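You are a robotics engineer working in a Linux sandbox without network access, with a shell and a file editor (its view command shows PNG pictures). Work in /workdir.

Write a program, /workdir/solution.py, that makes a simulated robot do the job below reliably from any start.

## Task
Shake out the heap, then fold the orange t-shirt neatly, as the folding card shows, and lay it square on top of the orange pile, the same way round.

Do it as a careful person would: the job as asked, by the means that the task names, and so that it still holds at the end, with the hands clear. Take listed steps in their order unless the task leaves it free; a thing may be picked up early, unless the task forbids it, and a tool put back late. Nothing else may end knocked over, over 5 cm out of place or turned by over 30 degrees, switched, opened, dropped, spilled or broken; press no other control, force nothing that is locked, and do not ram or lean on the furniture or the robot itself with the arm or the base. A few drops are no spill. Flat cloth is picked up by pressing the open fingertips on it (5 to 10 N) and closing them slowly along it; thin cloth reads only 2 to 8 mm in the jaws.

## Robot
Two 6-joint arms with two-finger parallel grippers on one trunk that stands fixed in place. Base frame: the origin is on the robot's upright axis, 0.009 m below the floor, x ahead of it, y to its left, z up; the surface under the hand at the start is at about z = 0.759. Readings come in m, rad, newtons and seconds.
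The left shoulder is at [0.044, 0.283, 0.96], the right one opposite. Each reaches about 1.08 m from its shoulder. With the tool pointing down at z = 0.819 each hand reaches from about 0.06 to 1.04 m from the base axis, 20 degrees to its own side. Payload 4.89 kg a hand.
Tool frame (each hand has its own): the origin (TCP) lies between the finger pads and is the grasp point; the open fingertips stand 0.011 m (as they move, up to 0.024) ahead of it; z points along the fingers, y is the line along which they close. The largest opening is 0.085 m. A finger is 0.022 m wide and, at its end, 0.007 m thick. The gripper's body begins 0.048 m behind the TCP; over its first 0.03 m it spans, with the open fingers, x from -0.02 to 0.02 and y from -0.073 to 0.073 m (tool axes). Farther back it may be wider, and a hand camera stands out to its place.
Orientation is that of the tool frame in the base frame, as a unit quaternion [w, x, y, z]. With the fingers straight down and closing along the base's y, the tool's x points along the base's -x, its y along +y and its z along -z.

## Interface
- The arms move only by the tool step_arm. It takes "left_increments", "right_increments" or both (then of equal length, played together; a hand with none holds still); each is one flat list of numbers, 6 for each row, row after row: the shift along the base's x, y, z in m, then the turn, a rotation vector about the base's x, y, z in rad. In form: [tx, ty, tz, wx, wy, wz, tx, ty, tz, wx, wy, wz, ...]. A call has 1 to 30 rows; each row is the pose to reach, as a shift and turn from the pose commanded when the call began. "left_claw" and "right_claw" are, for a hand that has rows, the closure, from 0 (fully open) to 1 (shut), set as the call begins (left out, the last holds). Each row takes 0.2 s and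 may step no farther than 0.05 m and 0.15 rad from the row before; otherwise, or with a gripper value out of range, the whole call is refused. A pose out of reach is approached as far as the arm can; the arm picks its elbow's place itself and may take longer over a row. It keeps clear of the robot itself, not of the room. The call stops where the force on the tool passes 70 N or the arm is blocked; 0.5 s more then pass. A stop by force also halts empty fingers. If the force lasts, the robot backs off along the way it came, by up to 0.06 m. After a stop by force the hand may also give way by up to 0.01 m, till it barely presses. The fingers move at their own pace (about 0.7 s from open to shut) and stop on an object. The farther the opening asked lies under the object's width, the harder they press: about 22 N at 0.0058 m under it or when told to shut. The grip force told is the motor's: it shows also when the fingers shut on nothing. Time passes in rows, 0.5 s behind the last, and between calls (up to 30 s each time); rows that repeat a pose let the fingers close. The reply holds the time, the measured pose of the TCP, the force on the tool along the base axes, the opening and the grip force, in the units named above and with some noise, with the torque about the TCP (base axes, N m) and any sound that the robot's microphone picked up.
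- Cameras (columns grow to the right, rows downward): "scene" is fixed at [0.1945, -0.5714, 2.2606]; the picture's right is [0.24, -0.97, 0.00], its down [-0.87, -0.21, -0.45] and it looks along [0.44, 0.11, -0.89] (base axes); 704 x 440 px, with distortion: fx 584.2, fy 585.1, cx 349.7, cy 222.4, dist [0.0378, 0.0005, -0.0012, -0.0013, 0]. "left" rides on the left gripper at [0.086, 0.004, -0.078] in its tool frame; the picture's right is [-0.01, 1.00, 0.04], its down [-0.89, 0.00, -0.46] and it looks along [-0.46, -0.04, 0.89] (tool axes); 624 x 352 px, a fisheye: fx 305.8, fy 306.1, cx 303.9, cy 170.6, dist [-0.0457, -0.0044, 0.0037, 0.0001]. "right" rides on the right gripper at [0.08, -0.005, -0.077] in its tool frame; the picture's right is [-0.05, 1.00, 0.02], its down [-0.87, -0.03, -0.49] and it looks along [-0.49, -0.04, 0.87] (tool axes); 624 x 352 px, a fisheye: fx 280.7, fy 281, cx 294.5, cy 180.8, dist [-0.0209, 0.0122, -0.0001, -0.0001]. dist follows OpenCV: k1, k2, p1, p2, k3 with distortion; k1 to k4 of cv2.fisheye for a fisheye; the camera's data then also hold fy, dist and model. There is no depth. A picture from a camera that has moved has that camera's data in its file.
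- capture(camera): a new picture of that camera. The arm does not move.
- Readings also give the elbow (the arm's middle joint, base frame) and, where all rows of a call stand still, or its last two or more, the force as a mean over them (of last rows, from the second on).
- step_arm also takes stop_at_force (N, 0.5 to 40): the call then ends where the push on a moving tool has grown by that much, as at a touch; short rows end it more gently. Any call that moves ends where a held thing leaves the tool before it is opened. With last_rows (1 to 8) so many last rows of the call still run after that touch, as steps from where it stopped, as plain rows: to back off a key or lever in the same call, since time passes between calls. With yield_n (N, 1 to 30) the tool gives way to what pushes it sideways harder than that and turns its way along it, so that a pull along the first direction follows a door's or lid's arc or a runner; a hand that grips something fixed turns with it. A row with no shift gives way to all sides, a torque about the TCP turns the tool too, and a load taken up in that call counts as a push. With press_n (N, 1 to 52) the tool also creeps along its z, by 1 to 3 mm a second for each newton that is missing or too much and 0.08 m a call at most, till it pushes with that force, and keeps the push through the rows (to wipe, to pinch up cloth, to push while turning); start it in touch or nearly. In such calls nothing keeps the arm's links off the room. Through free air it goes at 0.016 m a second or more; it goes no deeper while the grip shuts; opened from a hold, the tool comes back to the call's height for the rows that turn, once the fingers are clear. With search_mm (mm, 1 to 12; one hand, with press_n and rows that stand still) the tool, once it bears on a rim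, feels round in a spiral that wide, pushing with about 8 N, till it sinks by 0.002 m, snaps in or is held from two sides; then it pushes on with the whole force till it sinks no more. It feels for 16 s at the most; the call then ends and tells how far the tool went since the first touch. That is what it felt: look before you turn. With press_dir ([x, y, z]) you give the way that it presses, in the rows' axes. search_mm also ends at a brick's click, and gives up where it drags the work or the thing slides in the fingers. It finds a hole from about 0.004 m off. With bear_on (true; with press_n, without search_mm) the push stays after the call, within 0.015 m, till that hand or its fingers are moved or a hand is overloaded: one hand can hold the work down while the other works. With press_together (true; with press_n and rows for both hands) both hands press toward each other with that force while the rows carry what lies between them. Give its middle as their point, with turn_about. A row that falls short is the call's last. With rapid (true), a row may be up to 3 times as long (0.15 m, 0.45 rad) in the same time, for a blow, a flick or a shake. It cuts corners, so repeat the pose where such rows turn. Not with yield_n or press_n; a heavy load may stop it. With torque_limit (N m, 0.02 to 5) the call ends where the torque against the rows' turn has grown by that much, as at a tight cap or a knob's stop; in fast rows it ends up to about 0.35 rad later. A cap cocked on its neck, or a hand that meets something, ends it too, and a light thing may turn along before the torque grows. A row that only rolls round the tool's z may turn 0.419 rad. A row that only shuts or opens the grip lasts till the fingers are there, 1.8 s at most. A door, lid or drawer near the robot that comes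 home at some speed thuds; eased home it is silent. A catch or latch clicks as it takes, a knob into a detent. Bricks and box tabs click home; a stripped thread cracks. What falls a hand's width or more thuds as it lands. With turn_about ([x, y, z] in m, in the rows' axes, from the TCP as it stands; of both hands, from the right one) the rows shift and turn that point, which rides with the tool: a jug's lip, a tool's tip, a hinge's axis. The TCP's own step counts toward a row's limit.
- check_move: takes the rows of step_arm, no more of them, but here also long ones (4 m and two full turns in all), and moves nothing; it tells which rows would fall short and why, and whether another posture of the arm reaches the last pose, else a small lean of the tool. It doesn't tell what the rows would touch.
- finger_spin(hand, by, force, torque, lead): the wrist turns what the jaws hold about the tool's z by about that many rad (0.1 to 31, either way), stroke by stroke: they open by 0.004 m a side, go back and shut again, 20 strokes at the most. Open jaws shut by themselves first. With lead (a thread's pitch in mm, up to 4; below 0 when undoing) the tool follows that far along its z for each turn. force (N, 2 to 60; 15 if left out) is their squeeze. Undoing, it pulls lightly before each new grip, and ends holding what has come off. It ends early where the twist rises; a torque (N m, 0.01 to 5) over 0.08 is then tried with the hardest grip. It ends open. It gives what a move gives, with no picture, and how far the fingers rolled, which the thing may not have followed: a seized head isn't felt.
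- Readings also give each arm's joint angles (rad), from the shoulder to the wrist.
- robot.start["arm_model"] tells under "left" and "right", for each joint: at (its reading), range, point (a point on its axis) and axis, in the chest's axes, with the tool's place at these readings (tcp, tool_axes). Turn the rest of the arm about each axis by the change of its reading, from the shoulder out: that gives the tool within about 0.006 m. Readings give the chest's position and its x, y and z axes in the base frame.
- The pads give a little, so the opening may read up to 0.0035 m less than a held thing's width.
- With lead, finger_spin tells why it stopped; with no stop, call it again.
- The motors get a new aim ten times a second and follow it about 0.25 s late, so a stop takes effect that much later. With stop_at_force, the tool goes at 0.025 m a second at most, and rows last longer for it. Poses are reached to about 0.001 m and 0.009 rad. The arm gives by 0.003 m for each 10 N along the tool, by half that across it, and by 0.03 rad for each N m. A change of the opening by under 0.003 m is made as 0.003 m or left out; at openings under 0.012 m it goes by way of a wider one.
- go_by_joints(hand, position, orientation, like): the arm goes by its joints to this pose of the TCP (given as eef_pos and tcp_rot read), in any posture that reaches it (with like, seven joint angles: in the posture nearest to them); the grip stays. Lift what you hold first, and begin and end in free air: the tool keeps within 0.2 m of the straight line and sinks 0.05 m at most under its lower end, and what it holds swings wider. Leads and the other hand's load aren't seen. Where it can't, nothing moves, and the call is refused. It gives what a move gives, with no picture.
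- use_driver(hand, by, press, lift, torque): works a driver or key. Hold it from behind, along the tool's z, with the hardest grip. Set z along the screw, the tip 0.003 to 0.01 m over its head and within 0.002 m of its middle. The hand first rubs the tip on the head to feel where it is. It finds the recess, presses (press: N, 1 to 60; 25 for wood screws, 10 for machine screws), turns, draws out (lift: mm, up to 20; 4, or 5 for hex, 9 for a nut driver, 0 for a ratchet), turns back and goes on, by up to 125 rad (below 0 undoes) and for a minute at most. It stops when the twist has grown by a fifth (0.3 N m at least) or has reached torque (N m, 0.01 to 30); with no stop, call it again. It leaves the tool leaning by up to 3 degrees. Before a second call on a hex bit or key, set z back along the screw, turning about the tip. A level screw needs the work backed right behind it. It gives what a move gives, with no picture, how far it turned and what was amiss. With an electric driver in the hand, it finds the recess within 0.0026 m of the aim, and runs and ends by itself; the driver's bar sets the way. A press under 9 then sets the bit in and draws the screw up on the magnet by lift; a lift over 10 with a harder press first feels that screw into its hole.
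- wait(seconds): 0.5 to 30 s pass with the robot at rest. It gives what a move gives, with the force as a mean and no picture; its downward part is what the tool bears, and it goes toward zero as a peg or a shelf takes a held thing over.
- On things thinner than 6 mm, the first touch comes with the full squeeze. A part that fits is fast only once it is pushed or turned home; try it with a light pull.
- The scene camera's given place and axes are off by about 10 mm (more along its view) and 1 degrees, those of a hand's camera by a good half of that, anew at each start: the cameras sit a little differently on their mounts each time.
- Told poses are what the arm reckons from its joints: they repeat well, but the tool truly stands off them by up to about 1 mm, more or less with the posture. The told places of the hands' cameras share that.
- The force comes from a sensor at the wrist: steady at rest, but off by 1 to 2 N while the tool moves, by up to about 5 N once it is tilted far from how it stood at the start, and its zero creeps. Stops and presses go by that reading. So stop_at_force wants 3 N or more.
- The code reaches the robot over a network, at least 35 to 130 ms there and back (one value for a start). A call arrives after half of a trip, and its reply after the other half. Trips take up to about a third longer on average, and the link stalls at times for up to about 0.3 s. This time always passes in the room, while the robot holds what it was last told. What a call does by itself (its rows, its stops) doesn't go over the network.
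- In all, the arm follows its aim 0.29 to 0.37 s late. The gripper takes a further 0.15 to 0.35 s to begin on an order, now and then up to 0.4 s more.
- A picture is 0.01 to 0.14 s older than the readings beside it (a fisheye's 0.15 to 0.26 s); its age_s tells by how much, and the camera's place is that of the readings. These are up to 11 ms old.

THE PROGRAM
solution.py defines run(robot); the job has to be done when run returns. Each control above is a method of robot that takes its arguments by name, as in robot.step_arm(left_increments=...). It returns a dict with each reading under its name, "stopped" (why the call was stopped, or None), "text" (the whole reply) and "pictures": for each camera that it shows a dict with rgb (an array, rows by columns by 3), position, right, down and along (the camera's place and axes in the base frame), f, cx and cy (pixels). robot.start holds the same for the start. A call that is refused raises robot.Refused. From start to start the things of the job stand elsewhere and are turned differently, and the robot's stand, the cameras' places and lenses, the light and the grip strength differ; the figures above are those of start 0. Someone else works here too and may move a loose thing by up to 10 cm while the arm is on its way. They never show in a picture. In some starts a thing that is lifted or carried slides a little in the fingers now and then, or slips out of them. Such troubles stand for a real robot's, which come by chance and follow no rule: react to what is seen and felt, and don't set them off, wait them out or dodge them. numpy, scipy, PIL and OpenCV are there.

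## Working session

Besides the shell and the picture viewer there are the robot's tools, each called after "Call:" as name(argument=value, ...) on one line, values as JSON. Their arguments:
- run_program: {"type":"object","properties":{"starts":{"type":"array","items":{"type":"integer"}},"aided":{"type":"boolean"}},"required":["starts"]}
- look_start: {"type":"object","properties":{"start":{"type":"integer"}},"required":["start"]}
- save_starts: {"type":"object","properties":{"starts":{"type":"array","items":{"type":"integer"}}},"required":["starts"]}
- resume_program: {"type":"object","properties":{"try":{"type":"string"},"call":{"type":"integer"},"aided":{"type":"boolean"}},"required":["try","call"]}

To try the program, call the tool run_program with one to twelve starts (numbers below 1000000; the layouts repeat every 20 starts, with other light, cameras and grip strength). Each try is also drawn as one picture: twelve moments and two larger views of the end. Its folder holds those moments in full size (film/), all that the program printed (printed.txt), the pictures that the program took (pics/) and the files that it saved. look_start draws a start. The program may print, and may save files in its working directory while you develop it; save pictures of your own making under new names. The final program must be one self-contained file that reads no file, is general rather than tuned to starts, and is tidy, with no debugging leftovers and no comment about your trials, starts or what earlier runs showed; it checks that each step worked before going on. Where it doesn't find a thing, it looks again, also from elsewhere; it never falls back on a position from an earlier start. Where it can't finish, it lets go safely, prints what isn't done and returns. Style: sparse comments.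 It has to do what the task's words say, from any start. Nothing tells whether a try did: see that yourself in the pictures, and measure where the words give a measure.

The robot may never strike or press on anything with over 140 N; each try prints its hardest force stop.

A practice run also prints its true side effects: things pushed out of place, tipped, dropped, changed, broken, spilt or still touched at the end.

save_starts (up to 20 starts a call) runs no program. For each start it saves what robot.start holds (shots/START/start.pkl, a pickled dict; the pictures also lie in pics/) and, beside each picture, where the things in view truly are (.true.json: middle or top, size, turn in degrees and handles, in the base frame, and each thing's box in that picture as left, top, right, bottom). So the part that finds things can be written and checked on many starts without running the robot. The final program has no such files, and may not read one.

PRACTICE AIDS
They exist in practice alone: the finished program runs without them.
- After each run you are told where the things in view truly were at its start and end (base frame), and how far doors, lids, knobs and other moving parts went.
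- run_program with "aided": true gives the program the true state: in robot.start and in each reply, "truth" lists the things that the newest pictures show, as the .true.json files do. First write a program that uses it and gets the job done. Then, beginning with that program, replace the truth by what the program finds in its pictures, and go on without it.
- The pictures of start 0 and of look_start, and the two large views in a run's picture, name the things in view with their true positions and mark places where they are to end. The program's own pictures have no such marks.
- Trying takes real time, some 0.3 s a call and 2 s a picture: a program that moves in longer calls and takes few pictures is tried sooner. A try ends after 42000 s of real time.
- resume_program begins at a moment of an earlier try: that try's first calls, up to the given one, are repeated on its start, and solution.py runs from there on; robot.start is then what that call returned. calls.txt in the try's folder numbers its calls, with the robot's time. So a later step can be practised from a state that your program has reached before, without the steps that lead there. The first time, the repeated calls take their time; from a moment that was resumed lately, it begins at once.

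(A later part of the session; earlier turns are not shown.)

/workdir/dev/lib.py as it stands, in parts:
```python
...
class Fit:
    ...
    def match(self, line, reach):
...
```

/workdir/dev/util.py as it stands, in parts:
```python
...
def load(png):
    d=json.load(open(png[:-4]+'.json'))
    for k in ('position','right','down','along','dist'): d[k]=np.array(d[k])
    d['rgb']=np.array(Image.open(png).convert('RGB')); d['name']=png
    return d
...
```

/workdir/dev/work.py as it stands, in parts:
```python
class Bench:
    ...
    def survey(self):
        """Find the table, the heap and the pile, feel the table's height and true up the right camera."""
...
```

```bash
cd /workdir/dev && cat shape.py reach.py
```

```text
# Half the outline of a flat t-shirt: (up from the hem, out from the middle).
CUT = {"hem": (0, 0.16), "armpit": (0.26, 0.16), "cuff": (0.243, 0.192), "sleeve": (0.325, 0.24),
       "shoulder": (0.39, 0.14), "collar": (0.42, 0.052)}
PRINT = 0.0008
RIM = 0.01
OUTLINE = np.array([(u, -v) for u, v in CUT.values()] + [(0.407, 0)] + list(CUT.values())[::-1])


def resample(polygon, step):
    closed = np.vstack([polygon, polygon[:1]])
    if np.sum(closed[:-1, 0] * closed[1:, 1] - closed[:-1, 1] * closed[1:, 0]) < 0:
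        closed = closed[::-1]
    s = np.r_[0, np.cumsum(np.linalg.norm(np.diff(closed, axis=0), axis=1))]
    t = np.linspace(0, s[-1], max(8, int(s[-1] / step)), endpoint=False)
    return np.c_[np.interp(t, s, closed[:, 0]), np.interp(t, s, closed[:, 1])]


def normals(points, reach=1):
    d = np.roll(points, -reach, 0) - np.roll(points, reach, 0)
    return np.c_[d[:, 1], -d[:, 0]] / (np.linalg.norm(d, axis=1, keepdims=True) + 1e-12)


def left_of(v):
    return np.array([-v[1], v[0]])


def rigid(a, b, w):
    """The turn and shift that bring the points a nearest to b."""
    ma, mb = w @ a / w.sum(), w @ b / w.sum()
    c = ((a - ma) * w[:, None]).T @ (b - mb)
    R = turn2(np.arctan2(c[0, 1] - c[1, 0], c[0, 0] + c[1, 1]))
    return R, mb - R @ ma


class Cloth:
    """The shirt as it is seen from above."""

    def __init__(self, plan, mask, pale, cut_off):
        self.plan, self.mask, self.pale, self.cut_off = plan, mask, pale, plan.xy[cut_off]
        self.print = pale.sum() * plan.res**2
        self.area, self.middle = mask.sum() * plan.res**2, plan.xy[mask].mean(0)
        self.edge = resample(ndimage.gaussian_filter1d(plan.outline(mask), 1.5, axis=0, mode="wrap"), 0.005)
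        self.normal = normals(self.edge)
        self.depth = cv2.distanceTransform(mask.astype(np.uint8), cv2.DIST_L2, 5) * plan.res
        self.core = plan.xy[self.depth >= min(RIM, self.depth.max())]

    def mark(self):
        return self.plan.xy[self.pale].mean(0) if self.print else self.middle

    def corners(self):
        """Outward corners of the outline as (index, how far the outline turns there), sharpest first."""
        e = self.edge
        a, b = e - np.roll(e, 8, 0), np.roll(e, -8, 0) - e
        turn = np.arctan2(a[:, 0] * b[:, 1] - a[:, 1] * b[:, 0], (a * b).sum(1))
        peaks = np.flatnonzero((turn == ndimage.maximum_filter1d(turn, 13, mode="wrap")) & (turn > 0.5))
        return sorted(((i, turn[i]) for i in peaks), key=lambda c: -c[1])

    def run(self, i, j):
        n = len(self.edge)
        return self.edge[(i + np.arange((j - i) % n + 1)) % n]

    def hem(self, width):
        """The corners of a straight edge as long as the hem with square, straight sides, if there is one."""
        found = [(4, None)]
        corners = [i for i, turn in self.corners() if turn > 0.8]
        for i in corners:
            for j in corners:
                a, b = self.edge[i], self.edge[j]
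                length = np.linalg.norm(b - a)
                if not 0.87 * width < length < 1.08 * width:
                    continue
                along = unit(b - a)
                inward = left_of(along)
                misfit = ((length / width - 0.98) / 0.06) ** 2 + (np.abs((self.run(i, j) - a) @ inward).max() / 0.02) ** 2
                skews = []
                for side in (self.run(i - 30, i - 5)[::-1], self.run(j + 5, j + 30)):
                    d = unit(side[-1] - side[0])
                    skews.append(np.arctan2(d @ along, d @ inward))
                    misfit += 0.5 * (np.abs((side - side[0]) @ left_of(d)).max() / 0.012) ** 2
                misfit += (np.mean(skews) / 0.25) ** 2 + ((skews[0] - skews[1]) / 0.3) ** 2
                found.append((misfit, (a, b)))
        return min(found, key=lambda f: f[0])[1]

    def spot(self, target, closing, reach):
        """The place nearest to the target at which both pads, reach to either side, rest on cloth."""
        xy = self.plan.xy[self.depth > 0.006]
        pads = [a * reach * closing + b * 0.011 * left_of(closing) for a in (-1, 1) for b in (-1, 0, 1)]
        off = sum(self.plan.sample(self.mask, xy + pad) < 0.5 for pad in pads)
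        return xy[np.argmin(np.linalg.norm(xy - target, axis=1) + 0.006 * off)]

    def edge_spot(self, target, inward):
        """Where a gathering pinch ends that begins with its outer pad just off the edge."""
        return self.spot(target, inward, PINCH / 2 - 0.005) + inward * PINCH / 2

    def ends(self):
        e = self.edge
        return e[list(np.unravel_index(np.linalg.norm(e[:, None] - e, axis=-1).argmax(), (len(e), len(e))))]

    def tips(self):
        """The corners of the largest quadrangle in the outline."""
        hull = cv2.convexHull(self.edge.astype(np.float32))[:, 0].astype(float)
        d = hull[:, None] - hull
        area = d[:, :, None, 0] * d[:, None, :, 1] - d[:, :, None, 1] * d[:, None, :, 0]
        i, j = np.unravel_index((area.max(2) - area.min(2)).argmax(), area.shape[:2])
        return hull[[i, area[i, j].argmax(), j, area[i, j].argmin()]]


class Fit:
    """The t-shirt's outline, laid on the seen one and bent to follow it."""

    def __init__(self, cloth):
        self.model = model = resample(OUTLINE, 0.008)
        self.seen = np.c_[cloth.edge, 0.02 * cloth.normal]
        self.tree = cKDTree(self.seen)
        tries = []
        for a in np.arange(0, 2 * np.pi, np.pi / 8):
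            R = turn2(a)
            shift = cloth.middle - R @ model.mean(0)
            for reach in (0.05, 0.04, 0.03, 0.03, 0.02, 0.02, 0.015, 0.015, 0.015):
                goal, w, miss = self.match(model @ R.T + shift, reach)
                R, shift = rigid(model, goal, w)
            tries.append((miss, R, shift))
        self.miss, self.axes, self.shift = min(tries, key=lambda t: t[0])
        straight = self.line = model @ self.axes.T + self.shift
        K = self.kernel(model)
        for reach in (0.04, 0.04, 0.03, 0.03, 0.02, 0.02, 0.015, 0.015, 0.01, 0.01, 0.01, 0.01):
            goal, w, self.rest = self.match(self.line, reach)
            self.pull = np.linalg.solve(K + np.diag((0.5 * reach) ** 2 / (w + 1e-6)), goal - straight)
            self.line = straight + K @ self.pull

    def kernel(self, q):
        d2 = ((q[:, None] - self.model) ** 2).sum(-1)
        return 0.015**2 * np.exp(-d2 / (2 * 0.2**2)) + 0.007**2 * np.exp(-d2 / (2 * 0.07**2))

    def match(self, line, reach):
        own = np.c_[line, 0.02 * normals(line)]
        d, j = self.tree.query(own)
        e, i = cKDTree(own).query(self.seen)
        w, back = 1 / (1 + (d / reach) ** 2) ** 2, 0.6 / (1 + (e / reach) ** 2) ** 2
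        total = self.seen[j, :2] * w[:, None]
        np.add.at(total, i, self.seen[:, :2] * back[:, None])
        np.add.at(w, i, back)
        return total / w[:, None], w, (np.minimum(d, 0.04).mean() + np.minimum(e, 0.04).mean()) / 2

    def at(self, u, v):
        q = np.array([[u, v]], float)
        return (q @ self.axes.T + self.shift + self.kernel(q) @ self.pull)[0]

    def point(self, name, side):
        return self.at(CUT[name][0], side * CUT[name][1])

    def span(self, name):
        return np.linalg.norm(self.point(name, 1) - self.point(name, -1))

    def length(self):
        return np.linalg.norm(self.at(CUT["collar"][0], 0) - self.at(0, 0))

    def whole(self):
        return self.miss < 0.017 and self.rest < 0.007 and self.length() > 0.36

    def follow(self, cloth, part):
        """Move along with the given part of the outline."""
        tree = cKDTree(np.c_[cloth.edge, 0.02 * cloth.normal])
        for reach in np.geomspace(0.12, 0.005, 40):
            d, j = tree.query(np.c_[self.line, 0.02 * normals(self.line)][part])
            R, shift = rigid(self.line[part], cloth.edge[j], 1 / (1 + (d / reach) ** 2) ** 2)
            self.line, self.pull = self.line @ R.T + shift, self.pull @ R.T
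            self.axes, self.shift = R @ self.axes, R @ self.shift + shift
        return np.median(d)


class Rect:
    """The place of a folded garment: u runs from the middle of its foot toward the collar, v to the left."""

    def __init__(self, middle, angle, length, width):
        self.middle, self.angle, self.axes = middle, angle, turn2(angle)
        self.length, self.width, self.size = length, width, np.array([length, width])
        self.corners = middle + np.array([[-1, -1], [1, -1], [1, 1], [-1, 1]]) * self.size / 2 @ self.axes.T
        self.edge = resample(self.corners, 0.01)

    def at(self, u, v):
        return self.middle + self.axes @ [u - self.length / 2, v]

    def placed(self, middle, angle):
        return Rect(middle, angle, self.length, self.width)

    def on_arc(self, goal, t):
        """The place at the share t of an evenly curved way to the goal."""
        turn = wrap(goal.angle - self.angle)
        chord = t * np.sinc(t * turn / (2 * np.pi)) / np.sinc(turn / (2 * np.pi))
        return self.placed(self.middle + chord * turn2((t - 1) * turn / 2) @ (goal.middle - self.middle), self.angle + t * turn)

    def near(self, other, distance):
        return np.linalg.norm(self.middle - other.middle) + 0.1 * abs(wrap(self.angle - other.angle)) < distance

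    def beyond(self, points):
        return (np.abs((points - self.middle) @ self.axes) - self.size / 2).max(-1)


class Box(Rect):
    """The rectangle that fits a cloth, with its collar end roughly in the given direction."""

    def __init__(self, cloth, angle, face=None):
        n = normals(cloth.edge, 3)
        angle += np.angle(np.exp(4j * (heading(n.T) - angle)).mean()) / 4
        q, n = cloth.edge @ turn2(angle), n @ turn2(angle)
        lo, hi = (np.array([np.median(q[s * n[:, k] >= min(0.9, (s * n[:, k]).max()), k]) for k in (0, 1)]) for s in (-1, 1))
        super().__init__(turn2(angle) @ (lo + hi) / 2, angle, *(hi - lo))
        self.cloth, self.face, self.excess = cloth, face, self.beyond(cloth.core).max() + RIM
        self.fill = cloth.area / (self.length * self.width)


def warmth_maps(plan, pics, z, table):
    """The warmth that each picture shows on the table's top; infinite where it shows nothing."""
    top = table.inside(plan.xy) > 0.003
    maps = np.full((len(pics), *plan.shape), np.inf)
    for w, pic in zip(maps, pics):
        rgb, inside = plan.draw(pic, z)
        bare = top & (inside > 3) & (warmth(rgb) < 0.2)
        if bare.sum() > 200:
            w[inside > 3] = warmth(cv2.GaussianBlur(balanced(rgb, bare), (0, 0), 0.0013 / plan.res))[inside > 3]
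    return np.where(top, maps, 0)


def find_cloth(plan, pics, z, table, where=True):
    """The largest patch that is orange cloth in every picture that shows it."""
    maps = np.where(where, warmth_maps(plan, pics, z, table), 0)
    seen = np.isfinite(maps.min(0))
    level = max(0.27, 0.7 * np.percentile(np.where(seen, maps.min(0), 0), 99))
    w = np.min([np.maximum(m, level * ndimage.binary_fill_holes(np.isfinite(m) & (m >= level))) for m in maps], 0)
    w[~seen] = 0
    strong = morph(w >= level, cv2.MORPH_OPEN, 0.004 / plan.res)
    if strong.sum() * plan.res**2 < 0.006:
        return None
    labels = ndimage.label(morph(w > 0.15, cv2.MORPH_OPEN, 0.004 / plan.res) & morph(strong, cv2.MORPH_DILATE, 0.03 / plan.res))[0]
    rough = labels == np.argmax(np.bincount(labels[strong]))
    tone = np.median(w[rough])
    orange = morph(rough, cv2.MORPH_DILATE, 0.004 / plan.res) & (w > 0.42 * tone)
    closed = ndimage.binary_fill_holes(morph(orange, cv2.MORPH_CLOSE, 0.012 / plan.res))
    mask = ndimage.binary_fill_holes(orange | morph(closed, cv2.MORPH_ERODE, 0.004 / plan.res))
    if mask.sum() * plan.res**2 < 0.008:
        return None
    pale = morph(mask, cv2.MORPH_ERODE, 0.012 / plan.res) & (maps.min(0) < 0.55 * tone)
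    return Cloth(plan, mask, pale, mask & morph(~seen, cv2.MORPH_DILATE, 2))


LEAN = 0.6
BITE = 0.018


class Reach:
    """Shares paths between the hands so that the arms get along them with the least strain."""

    def __init__(self, hands, table):
        self.hands, self.table = hands, table

    def grip(self, xy, height, inward, lean=0.0):
        """A state with the jaws closing along inward, and the fingers leaning that way."""
        return state(xy, self.table.z + height, heading(inward) - np.pi / 2, lean * np.asarray(inward))

    def strain(self, h, s):
        arm = self.hands.arm[h]
        real = arm.within_reach(s)
        q = arm.posture(real)
        forced, height = np.linalg.norm(real - s), s[2] - self.table.z
        if height < 0.002:
            cost = 6 * abs((real - s)[4:] @ left_of(toward(s[3]))) + 2 * forced
        elif height < 0.07:
            cost = 0.6 * forced**2
        else:
            cost = max(0, np.linalg.norm(real[4:]) - 0.7)
        lowest = min(min(a[2], b[2]) - r for a, b, r in q["links"][:-2])
        limits = self.table.z + 0.01 - lowest, 0.01 - q["spare"], -0.01 - q["room"], 0.3 * (abs(q["roll"]) - 2.9)
        return cost + 30 * sum(max(0, v) for v in limits)

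    def alone(self, h, way, camera=(-1.0, 0.0)):
        """The path with its yaw turned by the half turns that suit this hand: (strain, path)."""
        options = []
        for k in range(-3, 4):
            turned = np.array(way) + [0, 0, 0, k * np.pi, 0, 0]
            if abs(turned[:, 3].mean() - heading(turned[:, :2].mean(0) - self.hands.arm[h].base[:2])) < np.pi:
                facing = np.array([np.cos(turned[0, 3]), np.sin(turned[0, 3])]) @ camera
                options.append((sum(self.strain(h, s) for s in turned) + 0.1 * (facing + np.linalg.norm(camera)), turned))
        return min(options, key=lambda o: o[0])

    def together(self, left, right):
        """Legs for both hands, leaning apart as far as the arms need: (strain, legs)."""
        H = self.hands
        across = unit(left[0][:2] - right[0][:2])
        near = 30 if np.linalg.norm(left[0][:2] - right[0][:2]) < 0.2 else 1
        own = {h: self.alone(h, way, near * SIDE[h] * across) for h, way in zip(HANDS, (left, right))}
        total, legs = own["left"][0] + own["right"][0], []
        for a, b in zip(own["left"][1], own["right"][1]):
            tilt, best = np.r_[0, 0, 0, 0, unit(a[:2] - b[:2])], None
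            for apart in (0, 0.08, 0.16, 0.24, 0.32):
                leg = {"left": a - apart * tilt, "right": b + apart * tilt}
                lack = max(0, 0.025 - H.gap(leg))
                if best is None or 0.5 * apart + 30 * lack < best[0]:
                    best = 0.5 * apart + 30 * lack, leg
                if lack == 0:
                    break
            total += best[0]
            legs.append(best[1])
        return total, legs

    def share(self, one, other):
        return min(self.together(one, other), self.together(other, one), key=lambda o: o[0])

    def wrench(self, legs):
        """Strain on an edge held in both hands: how far the fingers tilt along it, and how near the arms come."""
        H = self.hands
        tilts = [H.arm[h].within_reach(s)[4:] @ toward(s[3]) for leg in legs for h, s in leg.items()]
        return 4 * max(0, np.abs(tilts).max() - 0.2) + 60 * max(0, 0.02 - H.least_gap(legs[1:], legs[0], 4))

    def pick_up(self, packet, floor, side, clear):
        """The path that takes one end of a packet's fold and raises it until the packet hangs."""
        up, hang = packet.axes[:, 0], packet.length - BITE
        first = packet.at(BITE - 0.003, side * (packet.width / 2 - 0.028))
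        return [self.grip(first, floor, up, 0.2), self.grip(first + 0.6 * hang * up, floor + 0.75 * hang, up),
                self.grip(first + 0.85 * hang * up, clear + hang + 0.07, up)]

    def lay_down(self, packet, floor, side, clear):
        """The path that lays a hanging packet, collar first, and draws the hand out."""
        hang = packet.length - BITE
        return [self.grip(packet.at(BITE + u, side * (packet.width / 2 - 0.028)), height, packet.axes[:, 0], lean) for u, height, lean in
                ((hang + 0.035, clear + hang + 0.07, 0), (hang + 0.02, floor + hang, 0), (0.055, floor + 0.06, LEAN / 2), (0, floor + 0.012, LEAN))]

    def turn_over(self, packet, floor, goal, top):
        """Legs that lift a packet by its fold and lay it at the goal, the other face up: (strain, legs)."""
        turn, ways = wrap(goal.angle + np.pi - packet.angle), []
        for side in (1, -1):
            up = self.pick_up(packet, floor, side, max(floor, top))
            ways.append(up + [np.r_[s[:3], up[0][3] + turn, s[4:]] for s in self.lay_down(goal, top, -side, max(floor, top))])
        strain, legs = self.share(*ways)
        return strain + self.wrench(legs), legs

    def flip(self, point, inward, line, floor, lean):
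        """The path that takes an edge over the line (a point and a direction) to its mirror image."""
        across = left_of(line[1])
        distance = (line[0] - point) @ across
        turn = wrap(heading(2 * (inward @ across) * across - inward) - heading(inward))
        way = []
        for t in np.linspace(0, 1, 5):
            height = 0.75 * abs(distance) * (1 - abs(2 * t - 1) ** 1.5) + floor * t
            s = self.grip(point + 2 * t * distance * across, height, inward)
            way.append(s + np.r_[0, 0, 0, t * turn, -lean * t**2 * turn2(t * turn) @ inward])
        return way


class Bed:
    """A place to lay the shirt: u from its hem, v across; with way -1 the hands change sides."""

    def __init__(self, reach, origin, angle, way):
        self.reach, self.origin, self.axes, self.way = reach, origin, turn2(angle), way
        T, hem = reach.table, np.array([self.at(0, v) for v in (-0.16, 0.16)])
        to_wall = (T.depth - T.own(hem)[:, 0].max()) / (self.axes[:, 0] @ T.axes[:, 0])
        self.room = to_wall if way > 0 else (0.13 - hem[:, 0].min()) / self.axes[0, 0]

    def at(self, u, v):
        return self.origin + self.axes @ [u, v]

    def held(self, u, height, half, lean=0.0):
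        return [self.reach.grip(self.at(u, SIDE[h] * self.way * half), height, self.axes[:, 0], lean) for h in HANDS]

    def strain(self, limit):
        """Strain of laying the shirt here and of folding it, counted until it passes the limit."""
        R, (up, across) = self.reach, self.axes.T
        lay = [self.held(0.47, 0.42, 0.14), self.held(0.2, 0.17, 0.14), self.held(0.02, 0.015, 0.14, LEAN)]
        if self.way > 0:
            lay += [self.held(0.02, 0.08, 0.22), self.held(0.28, 0, 0.14)]
        total = R.together(*zip(*lay))[0]
        folds = [[((0.02, s * 0.135), -s * across, (self.at(0, s * 0.085), up)),
                  ((0.32, s * 0.21), -s * across, (self.at(0, s * 0.085), up))] for s in (1, -1)]
        folds.append([((0.025, s * 0.05), up, (self.at(0.2, 0), across)) for s in (1, -1)])
        for grips in folds:
            if total < limit:
                total += R.share(*(R.flip(self.at(*p), inward, line, 0.015, LEAN)[::2] for p, inward, line in grips))[0]
        return total


def choose_bed(reach, way, pile):
    T, beds, least = reach.table, [], np.inf
    for turn in np.radians([0, -10, 10, -20, 20, -30, 30]):
        for depth in (0.38, 0.34, 0.42, 0.3, 0.46, 0.26):
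            for side in (-0.32, -0.28, -0.36, -0.24):
                a = T.angle + turn + (np.pi if way < 0 else 0)
                bed = Bed(reach, T.base((depth, side)) - turn2(a) @ [0.21, 0], a, way)
                outline = resample(OUTLINE, 0.03) @ bed.axes.T + bed.origin
                margin = min(T.inside(outline).min(), pile.beyond(outline).min() - 0.05, T.depth - 0.1 - T.own(outline)[:, 0].max())
                bed.cost = 0.2 * abs(turn) + 800 * max(0, 0.05 - margin) ** 2 + 60 * max(0, 0.66 - bed.room) ** 2
                if bed.cost < least:
                    bed.cost += bed.strain(least - bed.cost)
                    least = min(least, bed.cost)
                    beds.append(bed)
    return min(beds, key=lambda b: b.cost)


def push_point(skew, turn, distance):
    """How far left of its side's middle a pile is pushed to go at this skew and turn on the way."""
    return -0.075**2 * turn / distance - 0.095 * np.tan(skew)


def choose_station(reach, pile, top):
    """Where both hands can lay a packet on the pile: as near to its place as they allow."""
    T, places = reach.table, [(0, pile)]
    for side, skew, turn, d in product((np.pi / 2, np.pi, -np.pi / 2), (0, -0.2, 0.2, -0.4, 0.4), np.arange(-4, 3) * 0.3, np.arange(0.06, 0.5, 0.06)):
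        way, aside = toward(pile.angle + turn / 2 + side + skew), push_point(skew, turn, d)
        if way @ T.axes[:, 1] > 0.5 and abs(aside) < 0.045:
            places.append((0.5 + 1.5 * d + 0.4 * abs(turn) + 150 * aside**2, pile.placed(pile.middle + d * way, pile.angle + turn)))
    best = np.inf, pile
    for cost, place in sorted(places, key=lambda p: p[0]):
        if cost >= best[0]:
            break
        swept = np.vstack([place.corners, place.on_arc(pile, 0.5).corners])
        if place is pile or min(T.inside(swept).min(), T.depth - 0.18 - T.own(swept)[:, 0].max()) > 0.02:
            strain, legs = reach.together(*(reach.lay_down(place, top, side, top) for side in (1, -1)))
            upright = sum(max(0, 0.45 - reach.hands.arm[h].within_reach(s)[4:] @ pile.axes[:, 0]) for h, s in legs[-1].items())
            best = min(best, (cost + strain + reach.wrench(legs) + 3 * upright, place), key=lambda b: b[0])
    return best[1]


def choose_berth(reach, packet, pile, station, top):
    """Where and how the packet should lie, out of the pile's way, to be turned over onto it."""
    T, places = reach.table, []
    lane = np.vstack([pile.edge + t * (station.middle - pile.middle) for t in np.linspace(0, 1, 9)])
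    for depth in np.arange(0.17, T.depth - 0.25, 0.06):
        for side in np.arange(-0.16, -0.6, -0.06):
            middle = T.base((depth, side))
            cost = np.linalg.norm(middle - packet.middle) + 100 * max(0, 0.19 - np.linalg.norm(lane - middle, axis=1).min())
            for angle in np.radians(np.arange(60, 241, 20)):
                turns = 0.4 * abs(wrap(angle - packet.angle)) + 0.2 * abs(wrap(station.angle + np.pi - angle))
                places.append((cost + turns, middle, angle))
    strain, legs = reach.together(*(reach.lay_down(station, top, side, top) for side in (1, -1)))
    least, best = strain + reach.wrench(legs), (np.inf, packet)
    for cost, middle, angle in sorted(places, key=lambda p: p[0]):
        if cost < best[0]:
            place = packet.placed(middle, angle)
            if cost + reach.together(*(reach.pick_up(place, 0, side, top)[::2] for side in (-1, 1)))[0] < best[0]:
                best = min(best, (cost + reach.turn_over(place, 0, station, top)[0] - least, place), key=lambda b: b[0])
    return best[1]
```

```bash
cd /workdir/dev && cat notes.py show.py t12.py ed.py res.py y1.py; ls ../runs/021_start74 ../runs/021_start74/film; python3 notes.py 021_start74 | tail -60
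```

```text
import sys,re
for f in sys.argv[1:]:
    out=[];real=0
    for l in open(f'/workdir/runs/{f}/notes.txt'):
        m=re.match(r'== (.*) real (\d+) sim ([\d.]+) L \[(.*?)\] ([\d.e-]+) \[(.*?)\] R \[(.*?)\] ([\d.e-]+) \[(.*?)\] ?(.*)',l)
        if not m:
            w=l.split()
            if not w or w[0] in('BOX','BED','TOP','PLAN','follow') or (w[0] in('HOVER','HALF') and (w[-1]=='None' or float(w[-1])<4)) or (w[0]=='strain' and float(w[-1])<1) or (w[0]=='FIT' and float(w[1])>0.02): continue
            if re.match(r'[A-Z]{3}|strain',l): out.append('['+re.sub(r'(\.\d{3})\d+',r'\1',l.strip().replace('np.float64','')).replace(' 0.',' .').replace(', ',',')[:330]+']')
            continue
        n=m[1]; real=m[2]
        F=lambda s:round(sum(float(x)**2 for x in s.split())**.5)
        W=lambda s:'-' if float(s)>0.017 else '%.1f'%(float(s)*1000)
        ex=re.sub(r"'stops so far: \d+'",'',m[10]) if m[10] and 'changed by as much' not in m[10] else ''
        ex='' if len(ex)<6 else ex
        if n.startswith('view'):
            if '_view' in n: out.append(n[5:].replace('_view area ',':').replace(' print ','p').replace('p0',''))
        elif n.startswith('press') and max(F(m[6]),F(m[9]))>10: out.append(f'F{F(m[6])}/{F(m[9])}')
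        elif n.startswith(('shut','spread')) or ex:
            out.append(f"{n.replace('shut','')}({W(m[5])}/{W(m[8])}){ex[:200]}")
    print(f,'real',real,' '.join(out)); print()
"""show.py runs... : one row per run: last views before the packet, packet, stack, placed colour and height"""
import sys,shutil
from st3d import *
rows=[]; N=220
for run in sys.argv[1:]:
    d=f'/workdir/runs/{run}'
    if not os.path.exists(d+'/survey.pkl'): shutil.copy(sorted(glob.glob(f'/workdir/runs/*_{run.split("_")[1]}/survey.pkl'))[0],d)
    ims=[]; T=survey(run)[1]; views=sorted(glob.glob(d+'/v*view.pkl'))
    for f in views[-3:]:
        V=pickle.load(open(f,'rb'))
        if 'c' in V:
            plan=Plan(V['c']-0.27,V['c']+0.27,0.54/N); ims.append(paint(plan,mosaic(plan,V['pics'],V['z'],T)[0],text=run[9:]+' '+os.path.basename(f)[:3]))
    B=[(f,pickle.load(open(f,'rb'))) for f in sorted(glob.glob(d+'/v*box.pkl')) if not views or f>views[-1]]
    for f,V in [b for b in B if b[1]['z']<T.z+0.025][-1:]+[b for b in B if b[1]['z']>T.z+0.05][:1]:
        if 'c' in V:
            plan=Plan(V['c']-0.16,V['c']+0.16,0.32/N); ims.append(paint(plan,mosaic(plan,V['pics'][1:2],V['z'],T)[0],text=os.path.basename(f)[:3]))
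    for f in sorted(glob.glob(d+'/v*placed*.pkl')): ims+=render(f,N)
    ims+=[cv2.resize(cv2.imread(f)[:300,150:480,::-1],(242,N),interpolation=cv2.INTER_AREA) for f in sorted(glob.glob(d+'/v*.jpg')) if 'hover' not in f]
    rows+=[np.hstack(ims[i:i+8]) for i in range(0,len(ims),8)]
grid(rows,1)
"""t12.py runs: packet before lift, pile before, union after, in their own frames"""
import sys,re
from util import *
from lib import *
class Rp(Plan):
    def __init__(s,c,a,r,res):
        super().__init__((-r,-r),(r,r),res); s.c,s.A=c,turn2(a); s.xy=s.xy@s.A.T+c
    def pixel(s,xy): return super().pixel((np.asarray(xy)-s.c)@s.A)
cols=[]
for run in sys.argv[1:]:
    S,T=survey(run); L=open(f'/workdir/runs/{run}/notes.txt').read().split('\n')
    es=[i for i,l in enumerate(L) if l.startswith('OVER')]
    if not es: continue
    e=es[-1]; B=[]
    for i,l in enumerate(L):
        if l.startswith('BOX'):
            m=re.match(r'BOX \[(.*?)\] (\S+)',l); n=[re.search(r'view (v\d+_box)',x) for x in L[i-2:i]]; n=[x[1] for x in n if x][-1]
            V=pickle.load(open(f'/workdir/runs/{run}/{n}.pkl','rb')); B.append((i,np.array(m[1].split(),float),float(m[2]),V))
    h=max(i for i in range(e) if L[i].startswith('== hang'))
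    pile=[b for b in B if b[0]<h][-1]; pk=[b for b in B if b[0]<h and b[3]['z']<T.z+0.025][-1]; un=[b for b in B if b[0]<e][-1]
    col=[]
    P=Rp(pk[1],pk[2],0.15,0.001); col.append(paint(P,mosaic(P,pk[3]['pics'][1:2],pk[3]['z'],T)[0],pk[3]['lines'],text=run)[:,::-1])
    P=Rp(pile[1],pile[2],0.15,0.001)
    col.append(paint(P,mosaic(P,pile[3]['pics'][1:2],pile[3]['z'],T)[0],pile[3]['lines'],text=run))
    col.append(paint(P,mosaic(P,un[3]['pics'][1:2],un[3]['z'],T)[0],pile[3]['lines']+un[3]['lines'],text=L[e][:24]))
    cols.append(np.vstack(col if len(sys.argv)<8 else col[::2]))
grid(cols,6)
def sub(f,*pairs):
    s=open(f).read()
    for a,b in zip(pairs[::2],pairs[1::2]):
        assert s.count(a)==1,(f,a,s.count(a)); s=s.replace(a,b)
    open(f,'w').write(s)
def span(f,a,b,new):
    s=open(f).read(); i=s.index(a); j=s.index(b,i) if b else len(s); open(f,'w').write(s[:i]+new+s[j:])
"""res.py RUN LAYOUT exp.py : solution.py that picks up a try with its survey embedded."""
import sys
from util import *
from lib import *
run,k,exp=sys.argv[1:4]
S,T=survey(run); st=pickle.load(open(f'/workdir/shots/{k}/start.pkl','rb'))
fix,top,_=calibrate(S['calib'],S['pile'])
c=S['pile'][:2]; plan=Plan(c-0.17,c+0.17,0.001)
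C=find_cloth(plan,[corrected(S['calib'][i],fix) for i in (1,2,6)],top-0.005,T,True)
B=Box(C,heading(C.middle-plan.xy[C.pale].mean(0)))
mount={p['camera']:(p['tool'][1].T@(p['told'][0]-p['tool'][0]),p['tool'][1].T@p['told'][1].T) for p in S['pics']}
def plain(o):
    if isinstance(o,np.ndarray): return 'np.array(%r)'%o.round(6).tolist()
    if isinstance(o,dict): return '{'+','.join(f'{k!r}:{plain(v)}' for k,v in o.items())+'}'
    if isinstance(o,(tuple,list)): return '['+','.join(map(plain,o))+']'
    return repr(float(o))
state=plain(dict(table=vars(T),fix=fix,top=top-T.z,pile=[B.middle,B.angle,B.length,B.width],mount=mount,arm={h:vars(Arm(st['arm_model'][h],np.array(st['chest position']))) for h in HANDS}))
src=''.join(open(f).read() for f in ('lib.py','dbg.py','work.py','job.py'))+f'''
SAVED = {state}
def make(cls, d):
    o = cls.__new__(cls); vars(o).update(d); return o
def run(robot):
    H = make(Hands, dict(robot=robot, now=robot.start, arm={{h: make(Arm, SAVED['arm'][h]) for h in HANDS}}, at={{h: np.zeros(6) for h in HANDS}}, aim={{}}, mount=SAVED['mount'], fix=dict(left=np.zeros(6), right=SAVED['fix'])))
    for h in HANDS: H.resync(h)
    T = make(Table, SAVED['table'])
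    Hands.__new__ = lambda *a: H; Hands.__init__ = lambda *a: None
    J = Job(robot); vars(J).update(table=T, pile=Rect(*SAVED['pile']), top=SAVED['top'], reach=Reach(H, T), around=T.base((0.36, -0.3)), shaken=True)
    J.park = {{"left": state((0.42, max(T.base((0.2, 0))[1] + 0.16, 0.25)), 1.0, -0.8), "right": state((0.45, min(-0.4, T.base((0.2, -0.7))[1])), 1.1, 0.5)}}
    try:
        experiment(J, H, T, robot)
    except Exception:
        note(traceback.format_exc()); print(traceback.format_exc()[-400:])
'''+open(exp).read()
open('../solution.py','w').write(src); compile(src,'s','exec'); os.system('date')

def experiment(J,H,T,robot):
    J.packet=Rect(np.array([0.615,-0.085]),0,0.21,0.175)
    again(J.stack)
    J.push_home(J.check_stack())
    final(J)
../runs/021_start74:
calls.txt
film
film.png
notes.txt
pics
printed.txt
solution.py
survey.pkl
v01_box.pkl
v02_box.pkl
v03_box.pkl
v04_view.pkl
v05_hover.jpg
v06_view.pkl
v07_hover.jpg
v08_view.pkl
v09_view.pkl
v10_hover.jpg
v11_view.pkl
v12_hover.jpg
v13_view.pkl
v14_hover.jpg
v15_box.pkl
v16_box.pkl
v17_hover.jpg
v18_hover.jpg
v19_box.pkl
v20_box.pkl
v21_box.pkl
v22_hover.jpg
v23_box.pkl
v24_box.pkl
v25_hover.jpg
v26_box.pkl
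v27_hover.jpg
v28_box.pkl
v29_placed.pkl
v30_side_right.jpg

../runs/021_start74/film:
00_0s.png
01_19s.png
02_38s.png
03_66s.png
04_95s.png
05_117s.png
06_142s.png
07_170s.png
08_210s.png
09_266s.png
10_316s.png
11_360s.png
021_start74 real 4215 v04:0.0286 (3.2/3.6) spread 0.428(3.2/3.2) v06:0.1007p1176 (1.6/2.4) spread 0.316(1.6/2.4) [SWEEP 1 .542 .0] v08:0.1491 [FIT .006 .439 .498] v09:0.1492 (2.8/3.6) v11:0.111 (1.6/1.6) v13:0.0771 [STRIP [0.437 .175] .007 1.006] (2.4/3.6) [PACKET [0.208 .176] .006 1.001] [PACKET [0.212 .174] .013 .994] [strain 1.207] (6.4/6.8) [OVER [ 4.  .  7. -0.] [0.227 .251] print .719 [10. -3.]] [VERDICT [-102,-121] [-102,51] [102,-121] [101,42] neck [112,-34] top 30 seen [1,-37]] [PUSH [-27. 173.] -0.36 [0.228 .233]] [PUSH [ 14. -12.] .01 [0.229 .227]]
```

```bash
cd /workdir/dev && grep -v '^     own' ../runs/021_start74/notes.txt | sed -n '/v15_box/,$p' | cut -c1-260; cat ../runs/021_start74/printed.txt | tail -20
```

```text
== view v15_box area 0.0368 print 0 real 2538 sim 221.3 L [0.42  0.25  0.999] 0.0852 [ 0.3  0.  -0.1] R [ 0.597 -0.195  1.048] 0.0852 [-0.7 -1.8 -0.8] 
BOX [ 0.667 -0.329] -0.09422089722313881 [0.208 0.176] 0.006015764368383419 1.0016952172448927 print 0.0
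PACKET [0.208 0.176] 0.006015764368383419 1.0016952172448927
== view v16_box area 0.0376 print 9346 real 2548 sim 230.2 L [0.42  0.25  0.999] 0.0852 [ 0.  -0.8 -0.2] R [ 0.59  -0.7    1.048] 0.0852 [-0.5 -1.6 -0.7] 
BOX [ 0.508 -0.823] 0.646716325789518 [0.214 0.178] 0.007190575459412795 0.9900902056169301 print 43.2
PLAN [ 0.511 -0.343] -0.25581840297872327 [ 0.728 -0.209] 3.839724354387525
HOVER v17_hover 0.0
== press real 2655 sim 241.3 L [0.42  0.249 0.999] 0.0852 [-0.2 -0.3 -0.4] R [ 0.668 -0.33   0.748] 0.0856 [-0.2  0.   4.3] 
== press2 real 2845 sim 245.4 L [0.42  0.249 0.999] 0.0852 [-0.5 -0.2 -0.7] R [ 0.727 -0.209  0.748] 0.0852 [ 0.  -0.9  3.4] 
HOVER v18_hover 0.0
== press real 2909 sim 257.0 L [0.42  0.249 0.999] 0.0852 [ 0.  -0.3 -0.2] R [ 0.507 -0.821  0.763] 0.0852 [ 0.2 -0.1  1.5] 
== press2 real 2934 sim 260.5 L [0.42  0.249 0.999] 0.0852 [ 0.  -0.5  0.1] R [ 0.51  -0.342  0.764] 0.0852 [ 0.5 -0.7  0.5] 
== view v19_box area 0.0368 print 0 real 2951 sim 267.6 L [0.42  0.249 0.999] 0.0852 [ 0.  -0.4 -0.3] R [ 0.864 -0.26   1.05 ] 0.0852 [0.7 0.7 0.6] 
BOX [ 0.725 -0.209] 3.985458506831615 [0.212 0.174] 0.013775716555701678 0.9945488098361696 print 0.0
PACKET [0.212 0.174] 0.013775716555701678 0.9945488098361696
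== view v20_box area 0.0516 print 8631 real 2960 sim 274.7 L [0.42  0.249 0.999] 0.0852 [-0.6 -0.3 -0.1] R [ 0.472 -0.2    1.049] 0.0852 [-1.2 -1.6 -0.7] 
BOX [ 0.501 -0.414] -0.06243652700950994 [0.213 0.254] 0.007917303869111053 0.9529114165240187 print 42.997499999999995
== view v21_box area 0.0541 print 9380 real 2968 sim 280.6 L [0.42  0.249 0.999] 0.0852 [ 0.5 -0.3 -0.5] R [ 0.444 -0.249  1.05 ] 0.0852 [-1.1 -1.8 -0.7] 
BOX [ 0.502 -0.412] -0.09217173915986632 [0.214 0.253] 0.00832100564252052 0.9981467067750185 print 49.095
strain 1.2071683757097513
HOVER v22_hover 0.0
== press real 3055 sim 288.3 L [ 0.741 -0.102  0.751] 0.0404 [0.  0.5 6. ] R [ 0.829 -0.18   0.753] 0.0404 [-0.4 -0.4  7.3] 
== shut real 3147 sim 290.0 L [ 0.741 -0.103  0.756] 0.0064 [-0.3 -1.9  8.5] R [ 0.829 -0.181  0.756] 0.0068 [-1.4 -3.4  9.3] 
== hang real 3346 sim 294.4 L [ 0.648 -0.366  1.048] 0.006 [ 0.9 -0.3 -1.3] R [ 0.637 -0.483  1.048] 0.0064 [ 0.5  1.1 -0.1] 
== laid real 3622 sim 298.8 L [ 0.421 -0.344  0.809] 0.006 [ 0.3 -1.  -1.1] R [ 0.408 -0.463  0.804] 0.0064 [2.4 4.2 1.4] 
== released real 3740 sim 301.5 L [ 0.375 -0.339  0.938] 0.0228 [ 0.4  0.1 -0.8] R [ 0.363 -0.458  0.934] 0.0224 [1.6 2.7 0.9] 
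== view v23_box area 0.0567 print 11504 real 3749 sim 308.1 L [0.421 0.252 0.996] 0.0852 [ 0.3 -0.6  0.1] R [ 0.448 -0.246  1.045] 0.0852 [-0.8 -2.  -0.9] 
BOX [ 0.502 -0.413] -0.12274332971996653 [0.228 0.251] 0.008630107655234314 0.9916317945044926 print 37.8675
== view v24_box area 0.0566 print 11477 real 3757 sim 313.7 L [0.421 0.252 0.996] 0.0852 [ 0.2 -0.2 -0.4] R [ 0.446 -0.244  1.045] 0.0852 [-0.8 -1.8 -1. ] 
BOX [ 0.503 -0.413] -0.12433043328745942 [0.227 0.251] 0.008179272944218057 0.9928727287950528 print 35.3025
OVER [ 4.  0.  7. -0.] [0.227 0.251] print 0.7190650779101742 [10. -3.]
VERDICT [-102, -121] [-102, 51] [102, -121] [101, 42] neck [112, -34] top 30 seen [1, -37]
HOVER v25_hover 0.0
== press3 real 3921 sim 320.7 L [0.421 0.252 0.996] 0.0852 [ 0.2 -0.6  0.3] R [ 0.443 -0.516  0.738] 0.0852 [ 0.1 -0.1  0.1] 
== view v26_box area 0.0525 print 11311 real 3970 sim 329.4 L [0.421 0.252 0.996] 0.0852 [ 0.2 -0.4  0. ] R [ 0.585 -0.507  1.046] 0.0852 [-0.8 -2.3 -1. ] 
BOX [ 0.481 -0.65 ] 0.2862557275744232 [0.228 0.233] 0.014607292946373631 0.9885534544522072 print 38.43
PUSH [-27. 173.] -0.36 [0.228 0.233]
HOVER v27_hover 0.0
== press3 real 4130 sim 336.3 L [0.421 0.252 0.996] 0.0852 [-0.1 -0.6  0.1] R [ 0.448 -0.711  0.738] 0.0852 [0.3 0.3 0.1] 
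== view v28_box area 0.0517 print 11518 real 4202 sim 343.2 L [0.421 0.251 0.996] 0.0852 [ 0.1 -0.2 -0.2] R [ 0.58  -0.667  1.045] 0.0852 [-0.4 -2.1 -0.6] 
BOX [ 0.523 -0.834] 0.6514033482189626 [0.229 0.227] 0.017742791353982497 0.9903505425292537 print 38.79
PUSH [ 14. -12.] 0.01 [0.229 0.227]
== view v29_placed area None print None real 4215 sim 353.1 L [0.422 0.251 0.997] 0.0852 [-0.2 -0.9 -0.3] R [ 0.548 -0.727  0.983] 0.0852 [-0.7 -2.  -0.9] 
Done: the t-shirt lies folded on the orange pile.
```

View /workdir/runs/021_start74/film.png

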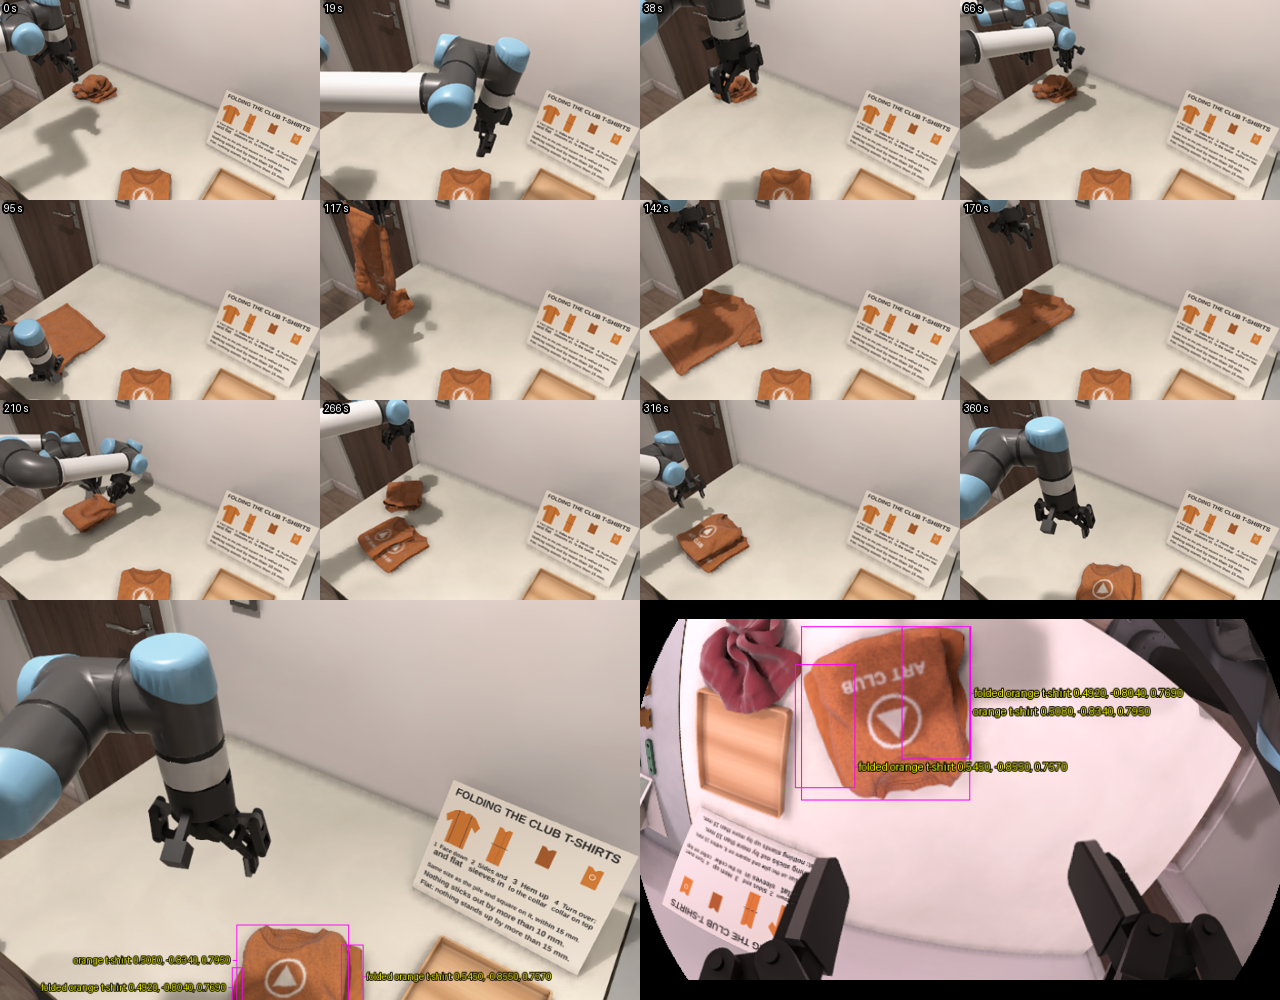

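```bash
cd /workdir/dev && cat > t14.py <<'E'
import sys,re,glob,pickle,os
import numpy as np
np.set_printoptions(precision=3,suppress=True)
for d in sorted(glob.glob('/workdir/runs/0[12][0-9]_*')):
    if not os.path.exists(d+'/survey.pkl') or not os.path.exists(d+'/notes.txt'): continue
    z=pickle.load(open(d+'/survey.pkl','rb'))['z']
    L=[l for l in open(d+'/notes.txt') if not l.startswith('     own')]
    for i,l in enumerate(L):
        if l.startswith('== press2'):
            out=[]
            for k in (i-1,i):
                m=re.match(r'== (.*) real (\d+) sim ([\d.]+) L \[(.*?)\] ([\d.e-]+) \[(.*?)\] R \[(.*?)\] ([\d.e-]+) \[(.*?)\] ?(.*)',L[k])
                if m: out.append((np.array(m[7].split(),float),np.array(m[9].split(),float),float(m[3])))
            if len(out)<2 or out[0][0][1]>-0.5: continue
            b=[x for x in L[i:i+9] if x.startswith('BOX') and float(x.split()[-1])>20]
            m=re.match(r'BOX \[(.*?)\] (\S+) \[(.*?)\]',b[0]) if b else None
            print(d[-11:],'h',round(1000*(out[0][0][2]-z)),out[0][1],out[1][1],'d %.2f'%np.linalg.norm(out[0][0]-out[1][0]),'t %.1f'%(out[1][2]-out[0][2]),m and (np.round(1000*(np.array(m[1].split(),float)-out[1][0][:2])),m[3]))
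E
python3 t14.py; sed -n '/25[0-9]\./p' ../runs/021_start74/calls.txt | cut -c1-250 | head
```

```text
016_start21 h 13 [-0.3  0.4  1.9] [-1.3 -1.9  2.4] d 0.29 t 2.7 None
017_start21 h 14 [-0.2  0.5  1.6] [-0.8 -1.2  1. ] d 0.24 t 2.1 (array([-2., -5.]), '0.213 0.173')
018_start22 h 15 [-0.1  0.1  2.4] [ 0.3 -0.6  1.8] d 0.30 t 2.6 (array([  3., -12.]), '0.213 0.178')
018_start25 h 11 [ 0.3 -0.6  2.1] [-0.4 -0.9  0.3] d 0.36 t 3.0 (array([ -8., -11.]), '0.212 0.173')
018_start38 h 11 [-0.3  0.   1.7] [ 0.5 -2.3  1.3] d 0.42 t 3.3 (array([ 2., -9.]), '0.213 0.175')
018_start47 h 10 [0.4 0.8 1.6] [-0.2 -1.   2.1] d 0.42 t 3.0 (array([ -2., -11.]), '0.213 0.173')
018_start54 h 12 [0.9 0.5 2. ] [-0.2 -0.3  1.4] d 0.48 t 3.5 (array([ -3., -10.]), '0.215 0.176')
019_start37 h 13 [0.9 0.3 1.3] [ 0.3 -0.6  0.7] d 0.42 t 3.2 (array([-5., -5.]), '0.215 0.175')
020_start40 h 12 [0.2 0.3 2. ] [ 0.4 -0.7  0.9] d 0.30 t 2.5 (array([ 7., -5.]), '0.212 0.178')
020_start41 h 13 [ 0.1 -0.7  1.3] [-1.  -1.8  0.7] d 0.24 t 2.1 (array([-4., -5.]), '0.213 0.175')
020_start43 h 14 [ 0.1 -0.5  1.5] [ 0.1 -1.1  0.4] d 0.36 t 3.0 (array([-3., -9.]), '0.211 0.175')
020_start50 h 13 [ 0.7 -1.1  0.7] [ 0.4 -1.7  1. ] d 0.36 t 2.9 (array([ -5., -11.]), '0.215 0.174')
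020_start53 h 12 [-0.4  0.5  2. ] [0.1 0.3 1.6] d 0.30 t 3.5 (array([-3., -6.]), '0.214 0.173')
021_start66 h 14 [-0.3 -0.1  0.5] [-0.9 -1.5 -0.1] d 0.42 t 3.3 (array([-7., -9.]), '0.214 0.174')
021_start67 h 12 [-0.3 -0.3  1.8] [ 0.4 -1.4  0.7] d 0.42 t 3.1 (array([-3., -7.]), '0.214 0.175')
021_start70 h 11 [ 0.4 -0.2  1.9] [ 0.  -1.3  1.3] d 0.36 t 2.9 (array([-5., -7.]), '0.212 0.177')
021_start71 h 12 [-0.1 -0.1  2. ] [-0.1 -1.4  0.7] d 0.36 t 2.9 (array([ -5., -12.]), '0.212 0.174')
021_start74 h 15 [ 0.2 -0.1  1.5] [ 0.5 -0.7  0.5] d 0.48 t 3.5 (array([ -9., -72.]), '0.213 0.254')
021_start78 h 15 [ 0.6 -0.1  1.2] [ 0.8 -1.   0.4] d 0.42 t 3.1 (array([  3., -14.]), '0.211 0.175')
021_start82 h 15 [0.  0.2 1.8] [ 0.4 -0.9  1.1] d 0.30 t 2.5 (array([  1., -12.]), '0.211 0.176')
135 252.4 s step_arm
136 253.5 s step_arm
137 253.5 s capture
138 255.6 s step_arm
139 257.0 s step_arm
```

```bash
cd /workdir/dev && python3 t12.py 021_start66 021_start67 021_start69 021_start70 021_start71 021_start72 021_start75 021_start76 021_start78 021_start82 021_start74 && cat t11.py && python3 t11.py 021; grep -h 'VERDICT' ../runs/021_*/notes.txt
```

```text
import re,glob,numpy as np,sys
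for f in sorted(g for p in sys.argv[1:] for g in glob.glob(f'/workdir/runs/{p}*/notes.txt')):
    L=open(f).read().split('\n'); e=[i for i,l in enumerate(L) if l.startswith('OVER')]
    for e in e:
        out=[]; s=max(i for i in range(e) if L[i].startswith('== press '))
        for i in range(s,e):
            m=re.match(r'== (press|shut|hang|laid) .* L \[(.*?)\] .* R \[(.*?)\]',L[i])
            if m and 'own' in L[i+1]:
                a,b=(np.array(m[k].split(),float) for k in (2,3)); v=(a-b)*[1,1,0]; v/=np.linalg.norm(v); u=np.cross(v,[0,0,1])
                o=np.array(eval(re.search(r'neck (\[.*?\])',L[i+1])[1]))
                out.append((m[1],((o-(a+b)/2)@np.c_[u,v,[0,0,1]]*1000).round().astype(int).tolist()))
        print(f.split('/')[-2],out)
021_start66 [('press', [-190, -9, -2]), ('shut', [-185, -6, -5]), ('hang', [16, -3, -201]), ('laid', [192, -3, -13])]
021_start67 [('press', [-190, -11, -3]), ('shut', [-184, -12, -6]), ('hang', [12, -2, -209]), ('laid', [198, -2, -12])]
021_start69 [('press', [-190, -3, -3]), ('shut', [-183, -10, -7]), ('hang', [23, -2, -198]), ('laid', [191, -3, -7])]
021_start70 [('press', [-196, -1, -1]), ('shut', [-189, 1, -5]), ('hang', [20, 3, -201]), ('laid', [200, -3, -12])]
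021_start71 [('press', [-193, -8, -5]), ('shut', [-188, 0, -6]), ('hang', [24, 7, -210]), ('laid', [204, 4, -12])]
021_start72 [('press', [-194, -5, 1]), ('shut', [-188, -8, -5]), ('hang', [18, -13, -202]), ('laid', [201, -14, -17])]
021_start74 [('press', [-195, 3, -2]), ('shut', [-185, 5, -7]), ('hang', [12, 3, -198]), ('laid', [196, 5, -16])]
021_start75 [('press', [-192, -4, -3]), ('shut', [-187, -3, -7]), ('hang', [13, -12, -204]), ('laid', [194, -6, -15])]
021_start76 [('press', [-190, 0, -2]), ('shut', [-181, 4, -5]), ('hang', [32, 2, -196]), ('laid', [192, 5, -12])]
021_start78 [('press', [-194, -1, -2]), ('shut', [-185, 1, -7]), ('hang', [24, 9, -202]), ('laid', [196, 9, -17])]
021_start82 [('press', [-190, -14, -2]), ('shut', [-185, -7, -6]), ('hang', [11, -3, -196]), ('laid', [191, -7, -15])]
VERDICT [-106, -78] [-106, 88] [118, -53] [98, 86] neck [107, -1] top 33 seen [-4, 3]
VERDICT [-107, -78] [-107, 90] [90, -85] [94, 101] neck [111, 2] top 33 seen [-3, 3]
VERDICT [-106, -87] [-109, 73] [90, -80] [92, 83] neck [99, -5] top 37 seen [-4, 1]
VERDICT [-104, -78] [-105, 95] [104, -81] [102, 90] neck [116, 4] top 35 seen [-1, 4]
VERDICT [-102, -77] [-105, 87] [105, -70] [96, 95] neck [114, 7] top 32 seen [-4, 2]
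VERDICT [-111, -81] [-102, 89] [123, -61] [109, 72] neck [113, -8] top 32 seen [-4, 5]
VERDICT [-102, -121] [-102, 51] [102, -121] [101, 42] neck [112, -34] top 30 seen [1, -37]
VERDICT [-110, -79] [-111, 77] [117, -57] [99, 85] neck [102, -6] top 35 seen [-4, 3]
VERDICT [-107, -91] [-114, 76] [97, -88] [85, 99] neck [103, 6] top 34 seen [-4, 2]
VERDICT [-108, -75] [-113, 85] [101, -73] [83, 111] neck [108, 14] top 30 seen [-2, 3]
VERDICT [-109, -86] [-104, 88] [97, -82] [85, 97] neck [104, -7] top 36 seen [-2, 2]
```

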